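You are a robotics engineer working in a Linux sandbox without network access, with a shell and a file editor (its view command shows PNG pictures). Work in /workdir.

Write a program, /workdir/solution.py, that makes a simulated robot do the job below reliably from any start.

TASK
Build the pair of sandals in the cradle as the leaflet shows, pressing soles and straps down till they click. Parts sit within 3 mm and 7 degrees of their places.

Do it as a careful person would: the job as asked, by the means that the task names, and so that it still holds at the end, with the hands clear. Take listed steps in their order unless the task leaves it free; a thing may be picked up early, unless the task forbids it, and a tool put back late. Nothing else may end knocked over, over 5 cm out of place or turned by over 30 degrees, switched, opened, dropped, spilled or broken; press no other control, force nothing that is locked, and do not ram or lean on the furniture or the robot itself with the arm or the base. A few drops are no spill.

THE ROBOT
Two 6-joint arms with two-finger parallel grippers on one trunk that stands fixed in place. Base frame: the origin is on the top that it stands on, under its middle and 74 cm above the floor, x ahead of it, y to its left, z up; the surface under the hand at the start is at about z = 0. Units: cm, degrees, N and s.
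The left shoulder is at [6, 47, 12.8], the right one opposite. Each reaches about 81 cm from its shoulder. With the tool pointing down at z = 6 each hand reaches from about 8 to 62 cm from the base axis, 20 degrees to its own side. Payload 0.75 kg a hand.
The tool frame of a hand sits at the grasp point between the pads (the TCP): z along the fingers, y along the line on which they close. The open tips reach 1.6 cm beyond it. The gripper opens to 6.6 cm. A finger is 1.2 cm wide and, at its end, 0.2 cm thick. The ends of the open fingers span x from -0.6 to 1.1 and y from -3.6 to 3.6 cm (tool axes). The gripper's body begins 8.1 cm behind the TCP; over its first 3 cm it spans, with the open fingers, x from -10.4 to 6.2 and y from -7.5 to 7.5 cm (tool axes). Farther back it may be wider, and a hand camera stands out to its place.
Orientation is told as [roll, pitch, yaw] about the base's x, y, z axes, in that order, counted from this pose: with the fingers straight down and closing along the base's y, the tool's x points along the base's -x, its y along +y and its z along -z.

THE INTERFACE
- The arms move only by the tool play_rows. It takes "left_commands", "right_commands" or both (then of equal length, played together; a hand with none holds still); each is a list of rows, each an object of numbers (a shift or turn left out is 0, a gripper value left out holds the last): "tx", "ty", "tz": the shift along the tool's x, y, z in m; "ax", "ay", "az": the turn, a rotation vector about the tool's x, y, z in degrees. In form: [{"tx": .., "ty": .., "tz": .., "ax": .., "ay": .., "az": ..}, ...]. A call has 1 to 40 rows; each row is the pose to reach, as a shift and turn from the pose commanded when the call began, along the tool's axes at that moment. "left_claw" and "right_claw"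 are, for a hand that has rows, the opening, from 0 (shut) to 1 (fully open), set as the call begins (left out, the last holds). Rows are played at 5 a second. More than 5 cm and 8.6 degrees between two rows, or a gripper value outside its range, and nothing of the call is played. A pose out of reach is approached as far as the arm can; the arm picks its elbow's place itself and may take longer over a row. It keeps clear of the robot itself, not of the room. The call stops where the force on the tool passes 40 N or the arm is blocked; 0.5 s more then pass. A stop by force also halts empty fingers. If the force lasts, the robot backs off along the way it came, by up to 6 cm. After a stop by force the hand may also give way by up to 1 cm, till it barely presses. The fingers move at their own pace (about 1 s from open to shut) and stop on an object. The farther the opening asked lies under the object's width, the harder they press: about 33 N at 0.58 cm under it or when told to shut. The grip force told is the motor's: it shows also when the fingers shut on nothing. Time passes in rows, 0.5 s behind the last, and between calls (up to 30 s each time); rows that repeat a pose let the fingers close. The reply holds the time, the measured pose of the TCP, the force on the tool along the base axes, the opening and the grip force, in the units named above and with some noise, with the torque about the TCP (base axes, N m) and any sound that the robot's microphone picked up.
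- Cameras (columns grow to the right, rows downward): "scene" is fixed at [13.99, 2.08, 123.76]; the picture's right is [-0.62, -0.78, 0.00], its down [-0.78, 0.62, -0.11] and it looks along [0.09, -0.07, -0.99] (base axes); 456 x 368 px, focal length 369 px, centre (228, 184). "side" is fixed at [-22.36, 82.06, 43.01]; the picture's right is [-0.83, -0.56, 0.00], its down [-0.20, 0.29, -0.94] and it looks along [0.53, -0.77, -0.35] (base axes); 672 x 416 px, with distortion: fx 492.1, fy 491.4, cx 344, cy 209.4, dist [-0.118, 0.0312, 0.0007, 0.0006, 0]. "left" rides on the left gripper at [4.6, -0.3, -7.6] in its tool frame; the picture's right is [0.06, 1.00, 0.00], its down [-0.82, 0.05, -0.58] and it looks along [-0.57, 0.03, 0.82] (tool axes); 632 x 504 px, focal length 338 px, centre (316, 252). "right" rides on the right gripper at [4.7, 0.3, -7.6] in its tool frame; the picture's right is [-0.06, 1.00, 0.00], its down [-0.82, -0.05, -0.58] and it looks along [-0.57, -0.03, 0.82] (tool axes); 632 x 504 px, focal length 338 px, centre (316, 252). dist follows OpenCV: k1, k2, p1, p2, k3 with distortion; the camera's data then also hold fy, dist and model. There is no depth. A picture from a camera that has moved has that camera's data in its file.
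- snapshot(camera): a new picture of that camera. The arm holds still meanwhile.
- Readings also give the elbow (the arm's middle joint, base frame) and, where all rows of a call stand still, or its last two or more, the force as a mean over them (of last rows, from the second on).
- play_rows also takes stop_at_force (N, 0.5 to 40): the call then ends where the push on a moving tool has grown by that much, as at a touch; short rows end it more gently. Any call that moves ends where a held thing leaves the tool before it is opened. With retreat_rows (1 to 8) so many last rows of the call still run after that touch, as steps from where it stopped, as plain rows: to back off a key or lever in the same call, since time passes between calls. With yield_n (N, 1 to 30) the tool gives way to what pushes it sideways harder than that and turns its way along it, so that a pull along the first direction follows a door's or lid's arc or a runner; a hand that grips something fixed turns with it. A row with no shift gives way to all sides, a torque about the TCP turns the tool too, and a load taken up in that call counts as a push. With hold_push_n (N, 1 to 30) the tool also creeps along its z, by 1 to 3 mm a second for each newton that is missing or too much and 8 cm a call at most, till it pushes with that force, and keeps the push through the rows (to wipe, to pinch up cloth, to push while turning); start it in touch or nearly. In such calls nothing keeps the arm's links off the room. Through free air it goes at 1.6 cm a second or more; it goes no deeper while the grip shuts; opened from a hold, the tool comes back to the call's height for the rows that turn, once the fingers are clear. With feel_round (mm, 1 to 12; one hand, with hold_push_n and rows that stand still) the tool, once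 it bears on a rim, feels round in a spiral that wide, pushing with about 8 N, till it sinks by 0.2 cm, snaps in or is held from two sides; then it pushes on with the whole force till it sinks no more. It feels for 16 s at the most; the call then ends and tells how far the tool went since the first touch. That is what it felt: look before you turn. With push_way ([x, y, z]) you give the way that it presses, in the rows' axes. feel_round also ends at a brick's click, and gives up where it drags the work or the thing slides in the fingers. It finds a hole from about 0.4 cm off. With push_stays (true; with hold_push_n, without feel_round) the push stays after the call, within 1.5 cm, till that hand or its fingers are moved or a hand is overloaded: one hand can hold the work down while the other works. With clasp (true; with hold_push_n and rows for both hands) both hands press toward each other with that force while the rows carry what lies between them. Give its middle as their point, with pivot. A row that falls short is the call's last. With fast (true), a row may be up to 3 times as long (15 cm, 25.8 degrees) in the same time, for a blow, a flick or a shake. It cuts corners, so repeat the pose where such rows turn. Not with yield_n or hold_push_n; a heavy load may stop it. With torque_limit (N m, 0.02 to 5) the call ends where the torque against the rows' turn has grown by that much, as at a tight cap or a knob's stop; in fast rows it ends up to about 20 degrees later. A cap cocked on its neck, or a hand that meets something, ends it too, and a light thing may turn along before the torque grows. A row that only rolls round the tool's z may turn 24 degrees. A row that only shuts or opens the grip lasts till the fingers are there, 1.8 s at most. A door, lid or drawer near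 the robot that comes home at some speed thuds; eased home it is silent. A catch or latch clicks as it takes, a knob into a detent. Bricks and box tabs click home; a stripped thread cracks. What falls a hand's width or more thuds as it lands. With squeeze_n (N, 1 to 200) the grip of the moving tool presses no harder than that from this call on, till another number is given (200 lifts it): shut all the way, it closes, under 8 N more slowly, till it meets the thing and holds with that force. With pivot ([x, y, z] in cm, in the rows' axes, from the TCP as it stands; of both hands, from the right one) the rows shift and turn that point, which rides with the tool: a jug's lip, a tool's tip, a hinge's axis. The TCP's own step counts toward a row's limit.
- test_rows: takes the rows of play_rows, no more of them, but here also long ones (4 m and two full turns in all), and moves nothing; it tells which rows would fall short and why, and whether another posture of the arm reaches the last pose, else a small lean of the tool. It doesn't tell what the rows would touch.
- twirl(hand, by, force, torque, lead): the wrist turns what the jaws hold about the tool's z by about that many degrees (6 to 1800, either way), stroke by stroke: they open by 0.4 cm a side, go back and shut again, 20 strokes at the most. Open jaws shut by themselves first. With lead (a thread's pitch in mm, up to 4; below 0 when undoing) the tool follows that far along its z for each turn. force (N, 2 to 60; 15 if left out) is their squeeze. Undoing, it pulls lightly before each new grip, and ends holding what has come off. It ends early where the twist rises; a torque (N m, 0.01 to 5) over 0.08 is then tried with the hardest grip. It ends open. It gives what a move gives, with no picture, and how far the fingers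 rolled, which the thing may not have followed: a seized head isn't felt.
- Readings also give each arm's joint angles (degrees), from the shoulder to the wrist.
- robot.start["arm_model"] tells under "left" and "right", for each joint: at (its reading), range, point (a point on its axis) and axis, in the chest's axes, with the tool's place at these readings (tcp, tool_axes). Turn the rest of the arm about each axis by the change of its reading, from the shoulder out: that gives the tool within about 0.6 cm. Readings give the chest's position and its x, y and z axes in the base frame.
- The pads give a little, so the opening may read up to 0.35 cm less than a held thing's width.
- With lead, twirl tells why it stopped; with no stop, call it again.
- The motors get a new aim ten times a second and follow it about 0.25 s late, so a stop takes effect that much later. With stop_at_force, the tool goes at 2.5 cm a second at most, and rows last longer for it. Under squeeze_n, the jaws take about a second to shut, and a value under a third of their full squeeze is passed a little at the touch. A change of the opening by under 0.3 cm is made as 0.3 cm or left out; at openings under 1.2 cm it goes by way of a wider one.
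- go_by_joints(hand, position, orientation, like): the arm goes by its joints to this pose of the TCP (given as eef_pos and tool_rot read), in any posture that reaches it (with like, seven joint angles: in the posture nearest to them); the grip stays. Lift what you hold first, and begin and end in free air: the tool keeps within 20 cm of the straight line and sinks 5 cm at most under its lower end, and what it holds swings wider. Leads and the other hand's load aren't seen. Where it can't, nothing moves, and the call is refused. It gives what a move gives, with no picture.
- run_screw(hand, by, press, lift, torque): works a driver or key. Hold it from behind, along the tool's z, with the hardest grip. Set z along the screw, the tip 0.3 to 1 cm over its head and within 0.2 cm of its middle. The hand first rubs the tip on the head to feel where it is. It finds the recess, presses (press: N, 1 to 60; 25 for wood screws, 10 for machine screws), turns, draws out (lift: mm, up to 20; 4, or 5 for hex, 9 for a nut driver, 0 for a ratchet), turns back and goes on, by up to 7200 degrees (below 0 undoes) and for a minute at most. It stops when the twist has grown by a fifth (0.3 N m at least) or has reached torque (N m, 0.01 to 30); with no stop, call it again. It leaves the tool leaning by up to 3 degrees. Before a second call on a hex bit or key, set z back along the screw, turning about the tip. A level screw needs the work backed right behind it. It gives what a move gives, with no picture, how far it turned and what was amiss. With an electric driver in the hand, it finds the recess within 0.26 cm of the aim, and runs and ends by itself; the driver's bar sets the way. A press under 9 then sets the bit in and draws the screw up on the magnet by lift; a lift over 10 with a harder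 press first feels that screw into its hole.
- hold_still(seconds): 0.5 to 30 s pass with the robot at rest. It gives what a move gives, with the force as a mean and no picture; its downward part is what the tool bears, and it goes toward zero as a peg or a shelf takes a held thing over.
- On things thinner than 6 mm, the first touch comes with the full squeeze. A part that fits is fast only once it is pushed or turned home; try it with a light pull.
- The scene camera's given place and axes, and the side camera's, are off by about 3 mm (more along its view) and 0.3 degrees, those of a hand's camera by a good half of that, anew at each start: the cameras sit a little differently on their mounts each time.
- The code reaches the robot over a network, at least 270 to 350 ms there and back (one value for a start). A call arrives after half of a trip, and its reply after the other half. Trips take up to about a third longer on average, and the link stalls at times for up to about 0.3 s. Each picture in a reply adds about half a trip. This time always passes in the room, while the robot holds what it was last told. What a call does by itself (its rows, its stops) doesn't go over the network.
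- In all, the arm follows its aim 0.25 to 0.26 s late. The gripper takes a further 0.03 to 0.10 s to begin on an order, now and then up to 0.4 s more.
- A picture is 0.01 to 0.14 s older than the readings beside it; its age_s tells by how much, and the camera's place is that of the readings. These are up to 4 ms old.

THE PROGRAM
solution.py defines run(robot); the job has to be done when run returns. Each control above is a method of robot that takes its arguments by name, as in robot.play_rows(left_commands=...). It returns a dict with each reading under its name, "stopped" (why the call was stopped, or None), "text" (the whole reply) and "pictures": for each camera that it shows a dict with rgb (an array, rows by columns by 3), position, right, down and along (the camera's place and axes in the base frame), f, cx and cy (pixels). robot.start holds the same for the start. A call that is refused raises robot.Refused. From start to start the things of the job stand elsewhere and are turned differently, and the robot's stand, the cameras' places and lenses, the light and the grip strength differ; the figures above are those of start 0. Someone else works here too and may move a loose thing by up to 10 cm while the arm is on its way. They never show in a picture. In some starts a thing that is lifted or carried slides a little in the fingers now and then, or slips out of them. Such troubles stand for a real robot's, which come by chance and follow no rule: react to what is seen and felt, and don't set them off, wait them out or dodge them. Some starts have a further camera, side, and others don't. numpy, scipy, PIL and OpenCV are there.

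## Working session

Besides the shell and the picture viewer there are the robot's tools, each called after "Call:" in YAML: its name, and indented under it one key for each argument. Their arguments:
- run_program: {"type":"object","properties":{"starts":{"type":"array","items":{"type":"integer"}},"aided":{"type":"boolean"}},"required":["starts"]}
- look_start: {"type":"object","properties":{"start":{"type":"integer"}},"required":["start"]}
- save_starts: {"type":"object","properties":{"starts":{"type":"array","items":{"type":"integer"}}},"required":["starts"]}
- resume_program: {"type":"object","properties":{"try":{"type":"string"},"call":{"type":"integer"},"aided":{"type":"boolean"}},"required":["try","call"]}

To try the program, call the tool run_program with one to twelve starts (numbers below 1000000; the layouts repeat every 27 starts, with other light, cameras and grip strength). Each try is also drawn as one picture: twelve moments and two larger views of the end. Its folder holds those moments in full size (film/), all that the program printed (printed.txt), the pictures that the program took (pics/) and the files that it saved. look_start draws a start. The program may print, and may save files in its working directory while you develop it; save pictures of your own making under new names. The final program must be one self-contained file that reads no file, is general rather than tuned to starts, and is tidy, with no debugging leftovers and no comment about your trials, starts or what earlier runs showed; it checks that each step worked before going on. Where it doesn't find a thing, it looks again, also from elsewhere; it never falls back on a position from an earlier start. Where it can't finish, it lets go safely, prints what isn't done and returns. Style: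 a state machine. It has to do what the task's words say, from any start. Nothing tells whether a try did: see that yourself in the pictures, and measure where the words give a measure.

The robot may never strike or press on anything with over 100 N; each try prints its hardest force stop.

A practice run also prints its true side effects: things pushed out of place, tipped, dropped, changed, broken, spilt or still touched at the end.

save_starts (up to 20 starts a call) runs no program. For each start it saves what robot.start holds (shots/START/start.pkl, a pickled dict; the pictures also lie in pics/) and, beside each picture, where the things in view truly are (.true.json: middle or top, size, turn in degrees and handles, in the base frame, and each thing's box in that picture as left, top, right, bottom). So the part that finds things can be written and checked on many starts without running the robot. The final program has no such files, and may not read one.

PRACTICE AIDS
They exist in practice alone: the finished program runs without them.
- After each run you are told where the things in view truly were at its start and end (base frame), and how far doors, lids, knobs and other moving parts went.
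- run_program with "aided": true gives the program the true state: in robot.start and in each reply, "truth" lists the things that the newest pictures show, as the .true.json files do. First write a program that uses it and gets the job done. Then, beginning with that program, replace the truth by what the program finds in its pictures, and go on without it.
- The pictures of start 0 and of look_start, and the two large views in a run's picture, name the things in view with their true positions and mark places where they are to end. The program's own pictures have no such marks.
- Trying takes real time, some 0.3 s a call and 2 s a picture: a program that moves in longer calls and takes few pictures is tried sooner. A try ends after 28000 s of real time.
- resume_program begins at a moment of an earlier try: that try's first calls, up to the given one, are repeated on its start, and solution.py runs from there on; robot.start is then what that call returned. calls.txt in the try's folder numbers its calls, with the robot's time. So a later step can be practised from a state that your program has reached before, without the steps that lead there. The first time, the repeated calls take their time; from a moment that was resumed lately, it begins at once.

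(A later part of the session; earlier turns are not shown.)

```bash
cd /workdir && cat src/i_job.py
```

```text
from h_plan import *
# ----------------------------------------------------------- the state machine

MOST_TROUBLES, MOST_MOVES, MOST_ATTEMPTS = 30, 70, 5
# All but the first come of pictures that show too little.
MISHAPS = Trouble, ValueError, IndexError, StopIteration, cv2.error


class Job:
    """Each state does one step and returns the next state."""

    def __init__(self, robot):
        self.link = Link(robot)
        self.arms = [Hand(self.link, "left"), Hand(self.link, "right")]
        self.arm = None  # the one that is out of its parking place
        self.bench, self.calibrated = None, False
        self.move, self.hold = None, None  # the move under way, and its part's pose in the tool's axes while it is held
        self.views = []  # the looks at a part before it is taken
        self.suspects, self.clues = [], []  # places where something is amiss, and the looks that showed it
        self.seated = None  # the tool's pose with the held part in its place
        self.troubles, self.moves, self.surveys, self.clicks = [], 0, 0, 0
        self.attempts = 0  # to seat the part at hand
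        self.doubts, self.presses = 0, 0  # how often it didn't show, and how often it didn't click
        self.replans = 0  # how often a closer look has upset the plan for taking it
        self.tamped = False  # whether it has been tamped since it was let go
        self.unheard = []  # the parts that lie in their places but were not heard to click
        self.slides = 0  # how often a part was seen to have slid in the fingers

    def run(self):
        state = self.set_up
        while state:
            try:
                state = state()
            except MISHAPS as trouble:
                self.troubles.append(str(trouble))
                if state in (self.approach, self.take):
                    self.bench.fumbles.append(self.pick_pose())
                if len(self.troubles) > MOST_TROUBLES + 3:
                    break
                state = self.recover if len(self.troubles) < MOST_TROUBLES else self.finish
        self.report()

    def report(self):
        built = [(part.kind, part.side) for part in self.bench.built] if self.bench else []
        missing = [f"{name} {kind.name}" for kind in KINDS for side, name in ((1, "left"), (-1, "right"))
                   if (kind, side) not in built]
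        missing += [f"the click of a {part.kind.name}" for part in self.unheard]
        print(f"Not done: {', '.join(missing)}." if missing else "Both sandals are built.")
        print(f"Slides in the fingers: {self.slides}. Troubles: {'; '.join(self.troubles) or 'none'}.")

    # ---- moving about

    @property
    def clicked(self):
        return self.link.clicks > self.clicks

    def cargo(self):
        if self.hold is None:
            return NOTHING
        cloud = self.move.part.shape.cloud
        return put(self.hold, cloud[::len(cloud) // 250 + 1])

    def obstacles(self, arm, floor=0):
        if not self.calibrated:
            return Obstacles(arm, self.bench.room, [], 5, 3)
        return self.bench.obstacles(arm, floor=floor)

    def travel(self, arm, posture, opening=None, floor=0):
        """Takes an arm round the obstacles to a posture, after parking the other."""
        if self.arm not in (arm, None):
            self.park()
        self.arm = arm
        widest = max(arm.reading("opening"), opening or 0)
        arm.follow(self.obstacles(arm, floor).route(arm.posture, posture, widest, self.cargo()), opening)

    def rise(self, least, floor=0):
        """Lifts the hand straight up till it is clear, as far as the arm reaches."""
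        arm = self.arm
        poses = raised(arm.pose, np.arange(1, 11.0))
        postures = arm.solve(poses)
        costs = self.obstacles(arm, floor).crowding(postures, arm.reading("opening"), self.cargo()).clip(0, 9)
        costs += 0.1 * np.arange(10) + 3 * (least - np.arange(1, 11)).clip(0)
        reached = np.cumprod(in_range(postures)) > 0
        if reached.any():
            arm.line(poses[costs[reached].argmin()], 0.8)
        if arm.adrift:
            arm.anchor()

    def park(self):
        self.travel(self.arm, PARK, 6.6)
        self.arm = None

    def look_from(self, arm, postures):
        views = []
        for posture in tour(arm.posture, postures):
            self.travel(arm, posture, 6.6, 6)
            views.append(arm.look())
        return views

    def look_over(self, spots, height):
        """Views of the spots, each taken by the arm on its side."""
        views = []
        for arm in sorted(self.arms, key=lambda arm: arm is not self.arm):
            own = spots[(spots[:, Y] - self.bench.cradle.middle[Y]) * arm.side > 0]
            views += self.look_from(arm, arm.wide_views(own, self.obstacles(arm, 6), self.bench.leaflet, height))
        return views

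    # ---- getting to know the bench

    def set_up(self):
        for arm in self.arms:
            if arm.lens is None:
                arm.mount(self.link.robot.start["pictures"][arm.hand])
            arm.anchor()
            arm.follow([PARK], 6.6)
        return self.find_cradle

    def find_cradle(self):
        for swing in (0, 25, -15):
            for arm in self.arms:
                arm.follow([PARK + [swing * max(arm.side, 0), -abs(swing), 0, 0, 0, 0]])
            try:
                self.bench = Bench(find_fixtures(View(self.link.call("snapshot", camera="scene")["pictures"]["scene"])))
                return self.calibrate
            except Trouble as trouble:
                self.troubles.append(str(trouble))
        return self.finish

    def calibrate(self):
        """Looks at the fixtures and over the whole bench, and learns from that where the hands truly are."""
        bench, close, wide, more = self.bench, [], [], len(self.troubles)
        for arm, rack in zip(self.arms, bench.racks):
            obstacles, spots = self.obstacles(arm), bench.spots()
            close += self.look_from(arm, [*arm.close_views(bench.cradle, 6 + more, obstacles),
                                          *arm.close_views(rack, 3 + more, obstacles)])
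            views = self.look_over(spots[(spots[:, Y] - bench.cradle.middle[Y]) * arm.side > 0], 24)
            wide += views
            arm.find_lens([view for view in close + wide if view.arm is arm])
            arm.tint = bench_tint(views)
        if not calibrate(self.arms, close, wide, [bench.cradle, *bench.racks]):
            raise Trouble("the hands' pictures of the cradle don't agree")
        self.bench, self.calibrated = Bench([bench.cradle, *bench.racks, bench.leaflet]), True
        self.bench.take_stock(close + wide)
        return self.choose

    def search(self):
        """Looks round the places where something is amiss or, with none, over the whole bench."""
        spots = self.bench.spots(self.suspects, 14) if self.suspects else self.bench.spots()
        self.surveys += not self.suspects
        views, self.suspects, self.clues = self.clues, [], []
        if self.arm:
            self.rise(2, 6)
        self.bench.take_stock(views + self.look_over(spots, (24, 17, 21)[(self.surveys + len(self.troubles)) % 3]))
        return self.choose

    def choose(self):
        """Picks the next move, in the order of the leaflet."""
        bench, kind = self.bench, self.bench.due
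        if kind is None:
            return self.finish
        first = self.arm.side if self.arm else 1
        parts = sorted(bench.of(kind, bench.loose), key=lambda part: bench.side_for(part) != first)
        for part, side in itertools.product(parts, (1, -1)) if not (self.presses or self.tamped) else ():
            if bench.in_place(part, side, 0 if kind.clicks else 0.5) and (side == part.side or not kind.handed):
                self.move = Move(0, self.arm, part, None, part.pose, side, True)
                return self.press if kind.clicks else self.tamp
        self.moves += 1
        self.move = next(filter(None, (next_move(bench, self.arms, part) for part in parts)), None)
        if self.move and self.moves <= MOST_MOVES:
            return self.approach
        self.troubles.append(f"no hand gets the {kind.name} built in" if parts else f"no loose {kind.name} shows")
        if self.surveys > 3 or self.moves > MOST_MOVES:
            return self.finish
        for part in parts:
            bench.loose.remove(part)
        return self.search

    # ---- taking a part

    def pick_pose(self):
        """The tool's pose for taking the part, whose height is trusted once two views tell it."""
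        part = self.move.part
        return (part.pose if len(self.views) > 1 else part.grounded) @ self.move.grasp.pose

    def see_part(self):
        """Looks at the part that is to be taken. Tells whether the planned move still suits it."""
        part, before = self.move.part, self.pick_pose()
        self.views.append(self.arm.look())
        self.bench.read(self.views[-1])
        if not self.bench.confirm(part, self.views, min(0.06 * self.doubts, 0.2)):
            self.doubts, self.clues = self.doubts + 1, self.views[-1:]
            self.lose_track(f"the {part.kind.name} isn't where it was")
        suits = np.all(apart(before, self.pick_pose()) < np.array([0.8, 8]) * max(1, 0.4 + 0.3 * self.replans))
        self.replans += not suits
        return suits

    def lose_track(self, why):
        part, self.hold = self.move.part, None
        if part in self.bench.loose:
            self.bench.loose.remove(part)
        self.suspects.append(part.middle)
        raise Trouble(why)

    def approach(self):
        arm, opening = self.move.arm, self.move.grasp.opening
        self.views = []
        self.travel(arm, self.obstacles(arm).vantage(self.pick_pose(), opening), opening)
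        return self.take if self.see_part() else self.choose

    def take(self):
        arm, grasp = self.arm, self.move.grasp
        room = (grasp.opening - grasp.width) / 2
        for _ in range(2):
            arm.close_in(raised(self.pick_pose(), POISE), PAD, 0.08 + 0.1 * room)
            self.views = self.views[:1]
            if not self.see_part():
                self.rise(2)
                return self.choose
            miss = put(arm.tool(self.views[-1].posture), PAD) - put(self.pick_pose(), PAD)
            if norm(miss[:2]) < 0.25 * room + 0.03:
                break
        arm.sink(miss[Z] - 0.05)
        kind = self.move.part.kind
        if arm.grip(0, kind.squeeze) > grasp.width and kind.soft:  # the fingers lie beside a notch, not in it
            grasp.width = kind.pinches[0].width
        if not self.fingers_agree():
            self.lose_track(f"the fingers didn't close on the {kind.name}")
        self.bench.loose.remove(self.move.part)
        self.hold = shift(*(put(inv(arm.pose) @ self.pick_pose(), PAD) - PAD) * [1, 0, 1]) @ inv(grasp.closed.pose)
        self.attempts = self.doubts = self.replans = 0
        self.tamped, self.clicks = False, self.link.clicks
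        self.rise(3)
        return self.weigh_up

    def fingers_agree(self):
        width = self.move.grasp.width
        return max(0.6 * width - 0.5, 0.1) < self.arm.reading("opening") < width + 0.6

    def see_held(self, view, others=()):
        """Brings the hold up to date. Tells whether the part shows clearly; if it doesn't, the fingers must feel it."""
        part = self.move.part
        hold = fit_held(view, part, self.hold, self.move.grasp.width, others) if self.fingers_agree() else None
        if hold is not None:
            self.hold = hold
        part.pose = self.arm.pose @ self.hold
        if self.arm.reading("opening") <= 0.1:
            self.lose_track(f"the {part.kind.name} isn't in the fingers")
        return hold is not None

    def weigh_up(self):
        """Sees how the part sits in the fingers, and decides where it can go from that hold."""
        move = self.move
        seen = self.see_held(self.arm.look())
        takes = {self.arm: replace(move.grasp, pose=inv(self.hold), cost=0, skew=0)[None]}
        planner = Planner(self.bench, self.arms, move.part, move.side)
        self.attempts += 1
        onward = planner.build_in(takes) if move.builds and seen and self.attempts <= MOST_ATTEMPTS else None
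        onward = onward or planner.lay_aside(takes, move.clear_of)
        if onward is None:
            raise Trouble(f"there is no place to put the {move.part.kind.name}")
        self.move = onward
        return self.carry

    def carry(self):
        move, arm = self.move, self.arm
        self.travel(arm, arm.solve(raised(move.target @ inv(self.hold), HOVER)))
        return self.aim if move.builds else self.set_down

    def slid(self):
        """Whether the part sits otherwise in the fingers than the move was planned for."""
        distance, angle = apart(self.move.grasp.pose @ shift(*PAD), inv(self.hold) @ shift(*PAD))
        slid = bool(distance > 0.35 or angle > 5)
        self.slides += slid
        return slid

    def let_go(self):
        self.arm.grip(self.move.grasp.release)
        self.hold = None
        self.rise(3)

    def set_down(self):
        move, arm = self.move, self.arm
        self.see_held(arm.look())
        if self.slid():
            return self.weigh_up
        tool = move.target @ inv(self.hold)
        arm.sink(1 + arm.close_in(raised(tool, 1), PAD, 0.3)[Z])
        move.part.pose, move.part.moves = replace(move.part, pose=move.target).settled, move.part.moves + 1
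        self.bench.loose.append(move.part)
        arm.relax()
        self.let_go()
        return self.reconsider if self.attempts > MOST_ATTEMPTS else self.choose

    def reconsider(self):
        """Looks for what keeps a part out of its place, and doubts the part under it if no click vouches for that."""
        under = [part for part in self.bench.built if part.side == self.move.side]
        if under and not under[-1].kind.clicks:
            self.bench.built.remove(under[-1])
        self.suspects.append(self.bench.goal(self.move.part.kind, self.move.side)[:3, 3])
        self.troubles.append(f"the {self.move.part.kind.name} doesn't go into its place")
        return self.search

    # ---- building it in

    def aim(self):
        """Brings the part to just above its place, as the hand's camera sees the two."""
        move, arm, kind = self.move, self.arm, self.move.part.kind
        for attempt in range(4):
            view = arm.look()
            if not self.see_held(view) or self.slid():
                self.rise(1)
                return self.weigh_up
            error = self.bench.register(view, move.side, [move.part, *self.bench.loose_near(move.target)])
            goal = self.bench.goal(kind, move.side)
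            turn = min(kind.turns, key=lambda turn: apart(goal @ turn, move.target)[1])
            self.seated = error @ goal @ turn @ inv(self.hold)
            feet = put(self.hold, put(inv(turn), grid([-6, 6] if kind.handed else [0], [0], [0])))
            miss = put(arm.tool(view.posture), feet) - put(self.seated, feet)
            if attempt and norm(miss[:, :2] * [0.7, 1], axis=1).max() < 0.09 + 0.03 * attempt + 0.1 * kind.handed:
                break
            arm.close_in(raised(self.seated, kind.entry + 0.35), feet.mean(0), 0.08 + 0.04 * kind.handed)
        return self.insert

    def proud(self):
        """How far the held part would still be above its place if it hadn't slid in the fingers."""
        foot = self.hold[:3, 3]
        return (put(self.arm.pose, foot) - put(self.seated, foot))[Z]

    def insert(self):
        """Lowers the part by stages, rubbing it round where it catches on an edge, as a sole always may."""
        kind, height = self.move.part.kind, self.proud()
        radius = kind.rub * min(0.7 + 0.3 * self.attempts, 1.6)
        for lower in kind.stages:
            if kind.handed:
                self.arm.rub(self.seated, radius, kind.entry, lower - 0.1)
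            else:
                self.arm.sink(height - lower)
            height = lower
            if self.proud() > max(lower + 0.2, 0.35):
                height = max(self.proud() - 0.45, lower - 0.1)
                self.arm.rub(self.seated, radius, self.proud(), height)
            if self.proud() > lower + 0.5 and not self.clicked:
                self.rise(3)
                return self.weigh_up
        return self.push if kind.paint in STRAP_PAINTS else self.release

    def press_down(self, point, firmly):
        """Pushes till the part clicks, the robot stops, or the hand has gone deeper than the part can."""
        floor = put(self.arm.pose, point)[Z] - 0.9
        try:
            for force, rows in [(8, 3), (8, 3), (12, 3), (26, 3)] if firmly else [(6, 3)] * 8:
                if self.clicked or put(self.arm.pose, point)[Z] < floor:
                    break
                self.arm.bear_down(point, force, rows)
        except Stopped:
            pass
        self.arm.relax()

    def push(self):
        """Presses a strap home while it is still held."""
        self.arm.grip(0)
        self.press_down(PAD, self.attempts > 2)
        if not self.clicked:
            seen = self.see_held(self.arm.look(), self.bench.built)
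            if not (seen and self.bench.in_place(self.move.part, self.move.side, 0.15)):
                self.rise(3)
                return self.weigh_up
        return self.release

    def release(self):
        part = self.move.part
        part.pose = self.bench.goal(part.kind, self.move.side)
        self.bench.loose.append(part)
        self.let_go()
        return self.tick_off if self.clicked else self.inspect

    def inspect(self):
        """Checks by sight that the part lies in its place."""
        part, side, view = self.move.part, self.move.side, self.arm.look()
        view.camera = inv(self.bench.register(view, side, self.bench.loose_near(part.pose))) @ view.camera
        self.bench.read(view)
        part.pose = raised(self.bench.goal(part.kind, side), 0.1 * part.kind.clicks)
        seen = self.bench.confirm(part, [view], 0.07, (NEAR, FAR))
        if seen and self.bench.in_place(part, side):
            return self.press if part.kind.clicks else self.tick_off
        if not (part.kind.clicks or self.tamped):
            return self.tamp
        if not seen:
            self.lose_track(f"the {part.kind.name} doesn't show in its place")
        self.troubles.append(f"the {part.kind.name} doesn't lie in its place")
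        return self.choose

    def touch_down(self, x, y, z):
        """Lowers the shut fingertips to just over a point of the part in its place. Returns the tool's pose."""
        point = self.bench.goal(self.move.part.kind, self.move.side) @ shift(x, y * self.move.side, z + 0.15)
        arm, tool = plan_press(self.bench, self.arms, self.move.part, point, self.arm)
        self.travel(arm, arm.solve(raised(tool, HOVER)), 0)
        arm.sink(0.7 + arm.close_in(raised(tool, 0.7), TIP, 0.15)[Z])
        return tool

    def tamp(self):
        """Rubs a part that has no catch down into its place with the fingertips."""
        self.tamped = True
        tool = self.touch_down(*self.move.part.kind.presses[0])
        self.arm.rub(tool, 0.6, -0.1, -0.6)
        self.rise(4)
        self.arm.grip(6.6)
        return self.inspect

    def press(self):
        """Presses a part that lies in its place till it clicks."""
        kind = self.move.part.kind
        for firmly, point in itertools.product((False, True), kind.presses):
            if not self.clicked:
                tool = self.touch_down(*point)
                if (put(self.arm.pose, TIP) - put(tool, TIP))[Z] > 0.55:
                    self.presses += 1
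                    self.lose_track(f"the {kind.name} stands too high to be pressed home")
                self.press_down(TIP, firmly)
                self.rise(2)
        if not self.clicked:
            self.presses += 1
            if self.presses < 3:
                self.lose_track(f"the {kind.name} doesn't click")
            self.unheard.append(self.move.part)
        return self.tick_off

    def tick_off(self):
        part, side = self.move.part, self.move.side
        self.bench.loose.remove(part)
        part.side, part.pose = side, self.bench.goal(part.kind, side)
        self.bench.built.append(part)
        self.clicks, self.presses, self.tamped = self.link.clicks, 0, False
        return self.choose

    # ---- when something goes wrong, and the end

    def recover(self):
        """Gets the hand clear, and finds out what became of the part."""
        arm = self.arm
        if self.bench is None:
            return self.set_up
        if arm:
            arm.relax()
            if self.hold is None:
                self.suspects.append(arm.pose[:3, 3])
                arm.grip(min(arm.reading("opening") + 1.5, 6.6))
            self.rise(2)
        if not self.calibrated:
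            self.suspects = []
            return self.calibrate
        return self.search if self.hold is None else self.weigh_up

    def finish(self):
        """Lets go of what is still held, near the bench, and parks the arm."""
        if self.hold is not None:
            points = put(self.arm.pose, np.r_[self.cargo(), fingers(FINGERTIP, self.arm.reading("opening"))])
            below = height_map(np.concatenate([thing.cloud for thing in self.bench.things]))[cells_of(points)]
            self.arm.sink((points[:, Z] - below).min())
            self.let_go()
        if self.arm:
            self.park()


def run(robot):
    Job(robot).run()
```

```bash
cd /workdir && cat dev/base.py; echo ------; cat dev/base2.py; echo ------; cat dev/plan.py; echo -----; cat dev/reach.py; echo ----; cat dev/rec.py; echo; cat dev/build.py; grep -n "BODY_SKIN\|FINGER_SKIN\|^FINGER\|^PAD\|^TIP\|^BODY" src/*.py | head -30
```

```text
import sys; sys.path[:0]=['/workdir/dev']
from rec import *
R=Rec('036'); v,a,B,part,L=R.at(238)
print(part.middle, a.errors, 'room at part',B.room[cells_of(part.middle)])
P=Planner(B,[a],part,1); ob=P.obstacles[a]; pose=part.grounded
D=Descents(part,pose,P.grasps); tools=pose@D.tools
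q=a.solve(tools); ok=in_range(q); eff=ob.effort(tools,D.openings)
print(len(tools),'descents',ok.sum(),'in range',np.isfinite(eff).sum(),'finite')
links=a.links(np.nan_to_num(q)); 
for i in np.argsort(np.where(ok,np.minimum(eff,99),999)):
    if not ok[i]: break
    if D.openings[i]>3.5: continue
    tips=put(tools[i],fingers(FINGER_SKIN,D.openings[i])); body=put(tools[i],BODY_SKIN)
    t=[int(x) for x in ob.touches(tips)]; b=[int(x) for x in ob.touches(body)]
    rb=np.hypot(*(body[:,:2]-[6,47]).T); 
    print(q[i].round(0),f'eff {eff[i]:.1f} tips',t,'body',b,'fold',int(folded(links[[i]],tools[[i]])[0]),f'body r min {rb.min():.1f} at z {body[rb.argmin(),2]:.1f}; below17 {rb[body[:,2]<17].min():.1f}', f'tips r {np.hypot(*(tips[:,:2]-[6,47]).T)[tips[:,2]<5].min():.1f}')
------
import sys; sys.path[:0]=['/workdir/dev']
from rec import *
R=Rec('036'); v,a,B,part,L=R.at(238)
P=Planner(B,[a],part,1); ob=P.obstacles[a]; pose=part.grounded
D=Descents(part,pose,P.grasps); tools=pose@D.tools; q=a.solve(tools)
i=np.nanargmin(norm(q-[-63,11,137,-3,79,-1],axis=1)); t=tools[i]
qs=a.solve(np.array([t,raised(t,HOVER),stand_off(t)])); print(qs, ob.crowding(qs,D.openings[i]), folded(a.links(qs),a.tool(qs)))
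ln=a.links(qs[0])
for name,pts in (('body',put(t,BODY_SKIN)),('upper',put(ln[1],UPPER_ARM)),('fore',put(ln[2],FOREARM))): print(name,'min z',pts[:,2].min().round(2),pts[pts[:,2].argmin()],[int(x) for x in ob.touches(pts)])
def geo(c):
    T=a.nominal(c); body=put(T,BODY_SKIN); r=np.hypot(*(body[:,:2]-[6,47]).T); tips=put(T,fingers(FINGER_SKIN,4.1)); rt=np.hypot(*(tips[:,:2]-[6,47]).T)
    loc=put(inv(a.links(c)[1])@T,BODY_SKIN); loc[:,2]-=loc[:,2].clip(0,30)
    return f'{c.round(1)} lump r {r.min():.2f} z {body[r.argmin(),2]:.1f} to upper {norm(loc,axis=1).min():.2f} tips r {rt[tips[:,2]<6].min(initial=99):.2f} z {tips[:,2].min():.2f}'
print('accepted',geo(R.rec[240]['before']['left'])); print('refused ',geo(R.rec[241]['before']['left']))
for run in('026_start37','029_start64'):
    S=Rec(run); 
    ns=[n for n,l in S.looks.items() if l['state']=='take' and l['part'][0]==2 and l['hand']=='left']
    for n in range(ns[0]-3,ns[-1]+4): print(run,n,S.rec[n]['c'],geo(S.rec[n+1]['before']['left']))
a=Arm(None,'left'); print('028 refused',geo(np.array([-41.21,-21.53,157.19,-56.17,37.88,-99.31])))
------
import sys; sys.path.insert(0,'/workdir/dev'); sys.path.insert(0,'/workdir/src')
import pickle,time
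from h_plan import *
np.set_printoptions(precision=0,suppress=True,linewidth=220)
def bench_of(s):
    E,P=pickle.load(open('/workdir/dev/cals.pkl','rb'))[s]; arms=[Hand(None,'left'),Hand(None,'right')]
    for a,e in zip(arms,E): a.errors=e
    B=Bench([Thing(sh,p) for sh,p in zip((CRADLE,RACKS[1],RACKS[-1],LEAFLET),P)])
    B.loose=[Thing(KINDS[k].shapes[sd],p,KINDS[k],sd) for k,sd,p in pickle.load(open('/workdir/dev/stocks.pkl','rb'))[s]]
    return B,arms
def desc(m):
    if not m: return '-'
    g=m.grasp; q0,q1=m.arm.solve(np.array([m.part.pose@g.pose,m.target@g.pose])); z=g.pose[:3,2]
    f=lambda v:','.join(f'{x:.0f}' for x in v)
    return f"{m.part.kind.name[:8]:8}{m.side:2} at {f(m.part.middle)} c{m.cost:.1f} {m.arm.hand[0]} w{g.width:.1f}+{g.opening-g.width:.1f} b{np.degrees(np.arctan2(z[0],-z[2])):.0f} q {f(q0)} > {f(q1)} {'' if m.builds else 'ASIDE '+f(put(m.target,m.part.shape.middle))}"
if __name__=='__main__':
  for s in eval(sys.argv[1]):
    B,arms=bench_of(s); print('start',s); n=0; T0=time.time()
    for kind in KINDS:
        while B.of(kind,B.loose):
            part=B.of(kind,B.loose)[0]; t0=time.time(); m=next_move(B,arms,part); n+=1
            if len(sys.argv)>2 or not m or m.cost>5.5 or not m.builds: print('  ',desc(m),round(time.time()-t0,1))
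            if not m or part.moves>3: print('   FAIL',kind.name,part.middle); B.loose.remove(part); continue
            m.part.pose=m.target; m.part.moves+=1
            if m.builds: B.loose.remove(part); part.side=m.side; B.built.append(part)
    print('  moves',n,round(time.time()-T0))
-----
import sys,os; sys.path.insert(0,'/workdir/dev'); sys.path.insert(0,'/workdir'); os.chdir('/workdir')
from plan import *
from tab import things
rng=np.random.default_rng(int(sys.argv[1])); jit=float(sys.argv[2])
arms=[Hand(None,'left'),Hand(None,'right')]; n=0
for s in range(27):
    st=pickle.load(open(f'shots/{s}/start.pkl','rb')); B=Bench(find_fixtures(View(st['pictures']['scene']))); B.loose=[]
    for t in things(s):
        kind=next((k for k in KINDS if t['name'].endswith(k.name)),None)
        if not kind: continue
        side=-1 if t['name'].startswith('right') else 1
        c=np.array(t['centre'][:2])+jit*rng.random()**.5*np.array([np.cos(a:=rng.random()*6.3),np.sin(a)])
        yaw=t['yaw'] if kind.handed else rng.random()*360
        part=Thing(kind.shapes[side],shift(*c)@spin(Z,yaw)@resting(kind.shapes[side],kind.rests[0])[0],kind,side)
        if (height_map(np.concatenate([x.cloud for x in B.things]))[cells_of(part.cloud)]>0).any() or (widen(B.room,1,0)[cells_of(part.cloud)]>0).any() or not B.holds(part.cloud,-1).all(): continue
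        B.loose=[part]; m=next_move(B,arms,part); n+=1
        if not m or m.cost>9: print(s,kind.name,part.middle,'wall',B.cradle.pose[1,3].round()-60.7,round(yaw),desc(m))
        B.loose=[]
print(n)
----
import sys,pickle,glob,json; sys.path[:0]=['/workdir/src','/workdir/dev']
from i_job import *
from PIL import Image
np.set_printoptions(precision=2,suppress=True,linewidth=220)
class Rec:
    def __init__(s,run):
        s.dir=glob.glob(f'/workdir/runs/{run}*')[0]; d=pickle.load(open(s.dir+'/rec.pkl','rb')); s.rec={e['n']:e for e in d['rec']}; s.looks={e['n']:e for e in d['looks']}
        fs=sorted((f for f in glob.glob(s.dir+'/pics/*.png') if '/000_' not in f),key=lambda f:int(f.split('/')[-1].split('_')[0])); ns=[n for n,e in s.rec.items() if e['c']=='snapshot']
        s.files=dict(zip(ns,fs))
    def pic(s,n):
        cam=s.rec[n]['k']['camera']; return dict(s.rec[n]['r']['pictures'][cam],rgb=np.array(Image.open(s.files[n]).convert('RGB')))
    def at(s,n):
        """view, arm, bench, part, look record"""
        L=s.looks[n]
        class Lk: readings={L['hand']+'_opening':L['opening']}; call=lambda *a,**k:{'pictures':{L['hand']:s.pic(n)}}
        a=Hand(Lk(),L['hand']); a.errors,a.lens,a.told,a.tint=L['errors'],L['lens'],L['told'],L['tint']; v=a.look()
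        th=lambda t:Thing(KINDS[t[0]].shapes[t[1]],t[2],KINDS[t[0]],t[1])
        B=Bench([Thing(sh,p) for sh,p in zip((CRADLE,RACKS[1],RACKS[-1],LEAFLET),L['fixtures'])]); B.loose=[th(t) for t in L['loose']]; B.built=[th(t) for t in L['built']]
        part=None
        for t in B.built: t.pose=B.goal(t.kind,t.side)
        if L['part']: part=next((t for t in B.loose if np.allclose(t.pose,L['part'][2])),None) or th(L['part'])
        return v,a,B,part,L
PAL=np.array([(255,255,255),(100,180,230),(40,70,130),(255,160,0),(0,255,255),(0,110,255),(0,0,255),(90,50,20),(90,90,90),(0,0,0)],'u1')
def overlay(v,bodies,scale=1,labels=False,crop=None,raw=None):
    im=np.ascontiguousarray((v.image if raw is None else raw)[...,::-1].clip(0,255).astype('u1'))
    if labels: im=PAL[np.where(v.blocked,9,v.paints)]
    im=cv2.resize(im,None,fx=scale,fy=scale,interpolation=cv2.INTER_CUBIC if scale>1 else cv2.INTER_AREA); sc=[(s,inv(v.camera)@p) for s,p in bodies]
    for s,p in sc:
        for q in v.outline(s,p,sc)[1]: cv2.circle(im,tuple(np.rint((q+.5)*scale-.5).astype(int).tolist()),1 if scale>=1 else 0,(0,255,0),-1)
    if crop is not None:
        c=((v.project(crop[0])+.5)*scale).astype(int); h=crop[1]; im=cv2.copyMakeBorder(im,h,h,h,h,0); c=c.clip(0,np.array(im.shape[1::-1])-2*h); im=im[c[1]:c[1]+2*h,c[0]:c[0]+2*h]
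    return np.ascontiguousarray(im[::-1,::-1])
def show(ims,cols,out='a'):
    ims=list(ims)
    while len(ims)%cols: ims.append(ims[0]*0)
    cv2.imwrite(f'/workdir/pics/{out}.png',np.vstack([np.hstack(ims[k:k+cols]) for k in range(0,len(ims),cols)]))
def tag(im,t): cv2.putText(im,str(t),(4,16),0,.55,(0,255,255),2); return im

"""python3 dev/build.py [out]: concatenates src/ into one file."""
import glob,re,sys
parts=[re.sub(r'^from [a-i]_\w+ import \*\n','',open(f).read(),flags=re.M).strip('\n') for f in sorted(glob.glob('/workdir/src/[a-i]_*.py'))]
out=sys.argv[1] if len(sys.argv)>1 else '/workdir/solution.py'
open(out,'w').write('\n\n\n'.join(parts)+'\n'); compile(open(out).read(),out,'exec'); print(out,sum(1 for _ in open(out)),'lines')
src/b_shapes.py:260:FINGERTIP = np.array([[0.78, 0.03, 1.85], [-0.22, 0, 1.77], [-2.146, 0.537, -3.5], [1.526, 2.069, -2.2]])
src/b_shapes.py:261:FINGER = [np.r_[FINGERTIP, [[-2.5, 0.62, -4.5], [-2.5, 2.6, -4.5], [2.3, 0.5, -2.9], [1.75, 2.5, -3.0]]],
src/b_shapes.py:264:BODY = [grid([-2.4, 2.4], [-6, 6], [-7.8, -5.6]), grid([-2.4, 3.2], [-7.5, 7.5], [-10.6, -7.8]),
src/b_shapes.py:268:PAD, TIP = np.array([0.28, 0, 1.3]), np.array([0.28, 0, 1.8])
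src/b_shapes.py:283:FINGER_SKIN, BODY_SKIN = np.r_[FINGERTIP, skin(FINGER[:1], 0.55), skin(FINGER[1:], 1.3)], skin(BODY, 2.2)
src/e_room.py:49:        local = put(inv(links[:, link]) @ tools, BODY_SKIN[BODY_SKIN[:, Z] > -14])
src/e_room.py:95:        tips = put(tools, fingers(FINGER_SKIN, np.broadcast_to(opening, len(postures))[k]))
src/e_room.py:97:        bulk = np.concatenate([put(tools, BODY_SKIN), put(links[:, 1], UPPER_ARM), put(links[:, 2], FOREARM)], 1)
src/h_plan.py:38:        points = put(tools[turn, k], fingers(FINGER_SKIN, grasps.opening[k]))
```

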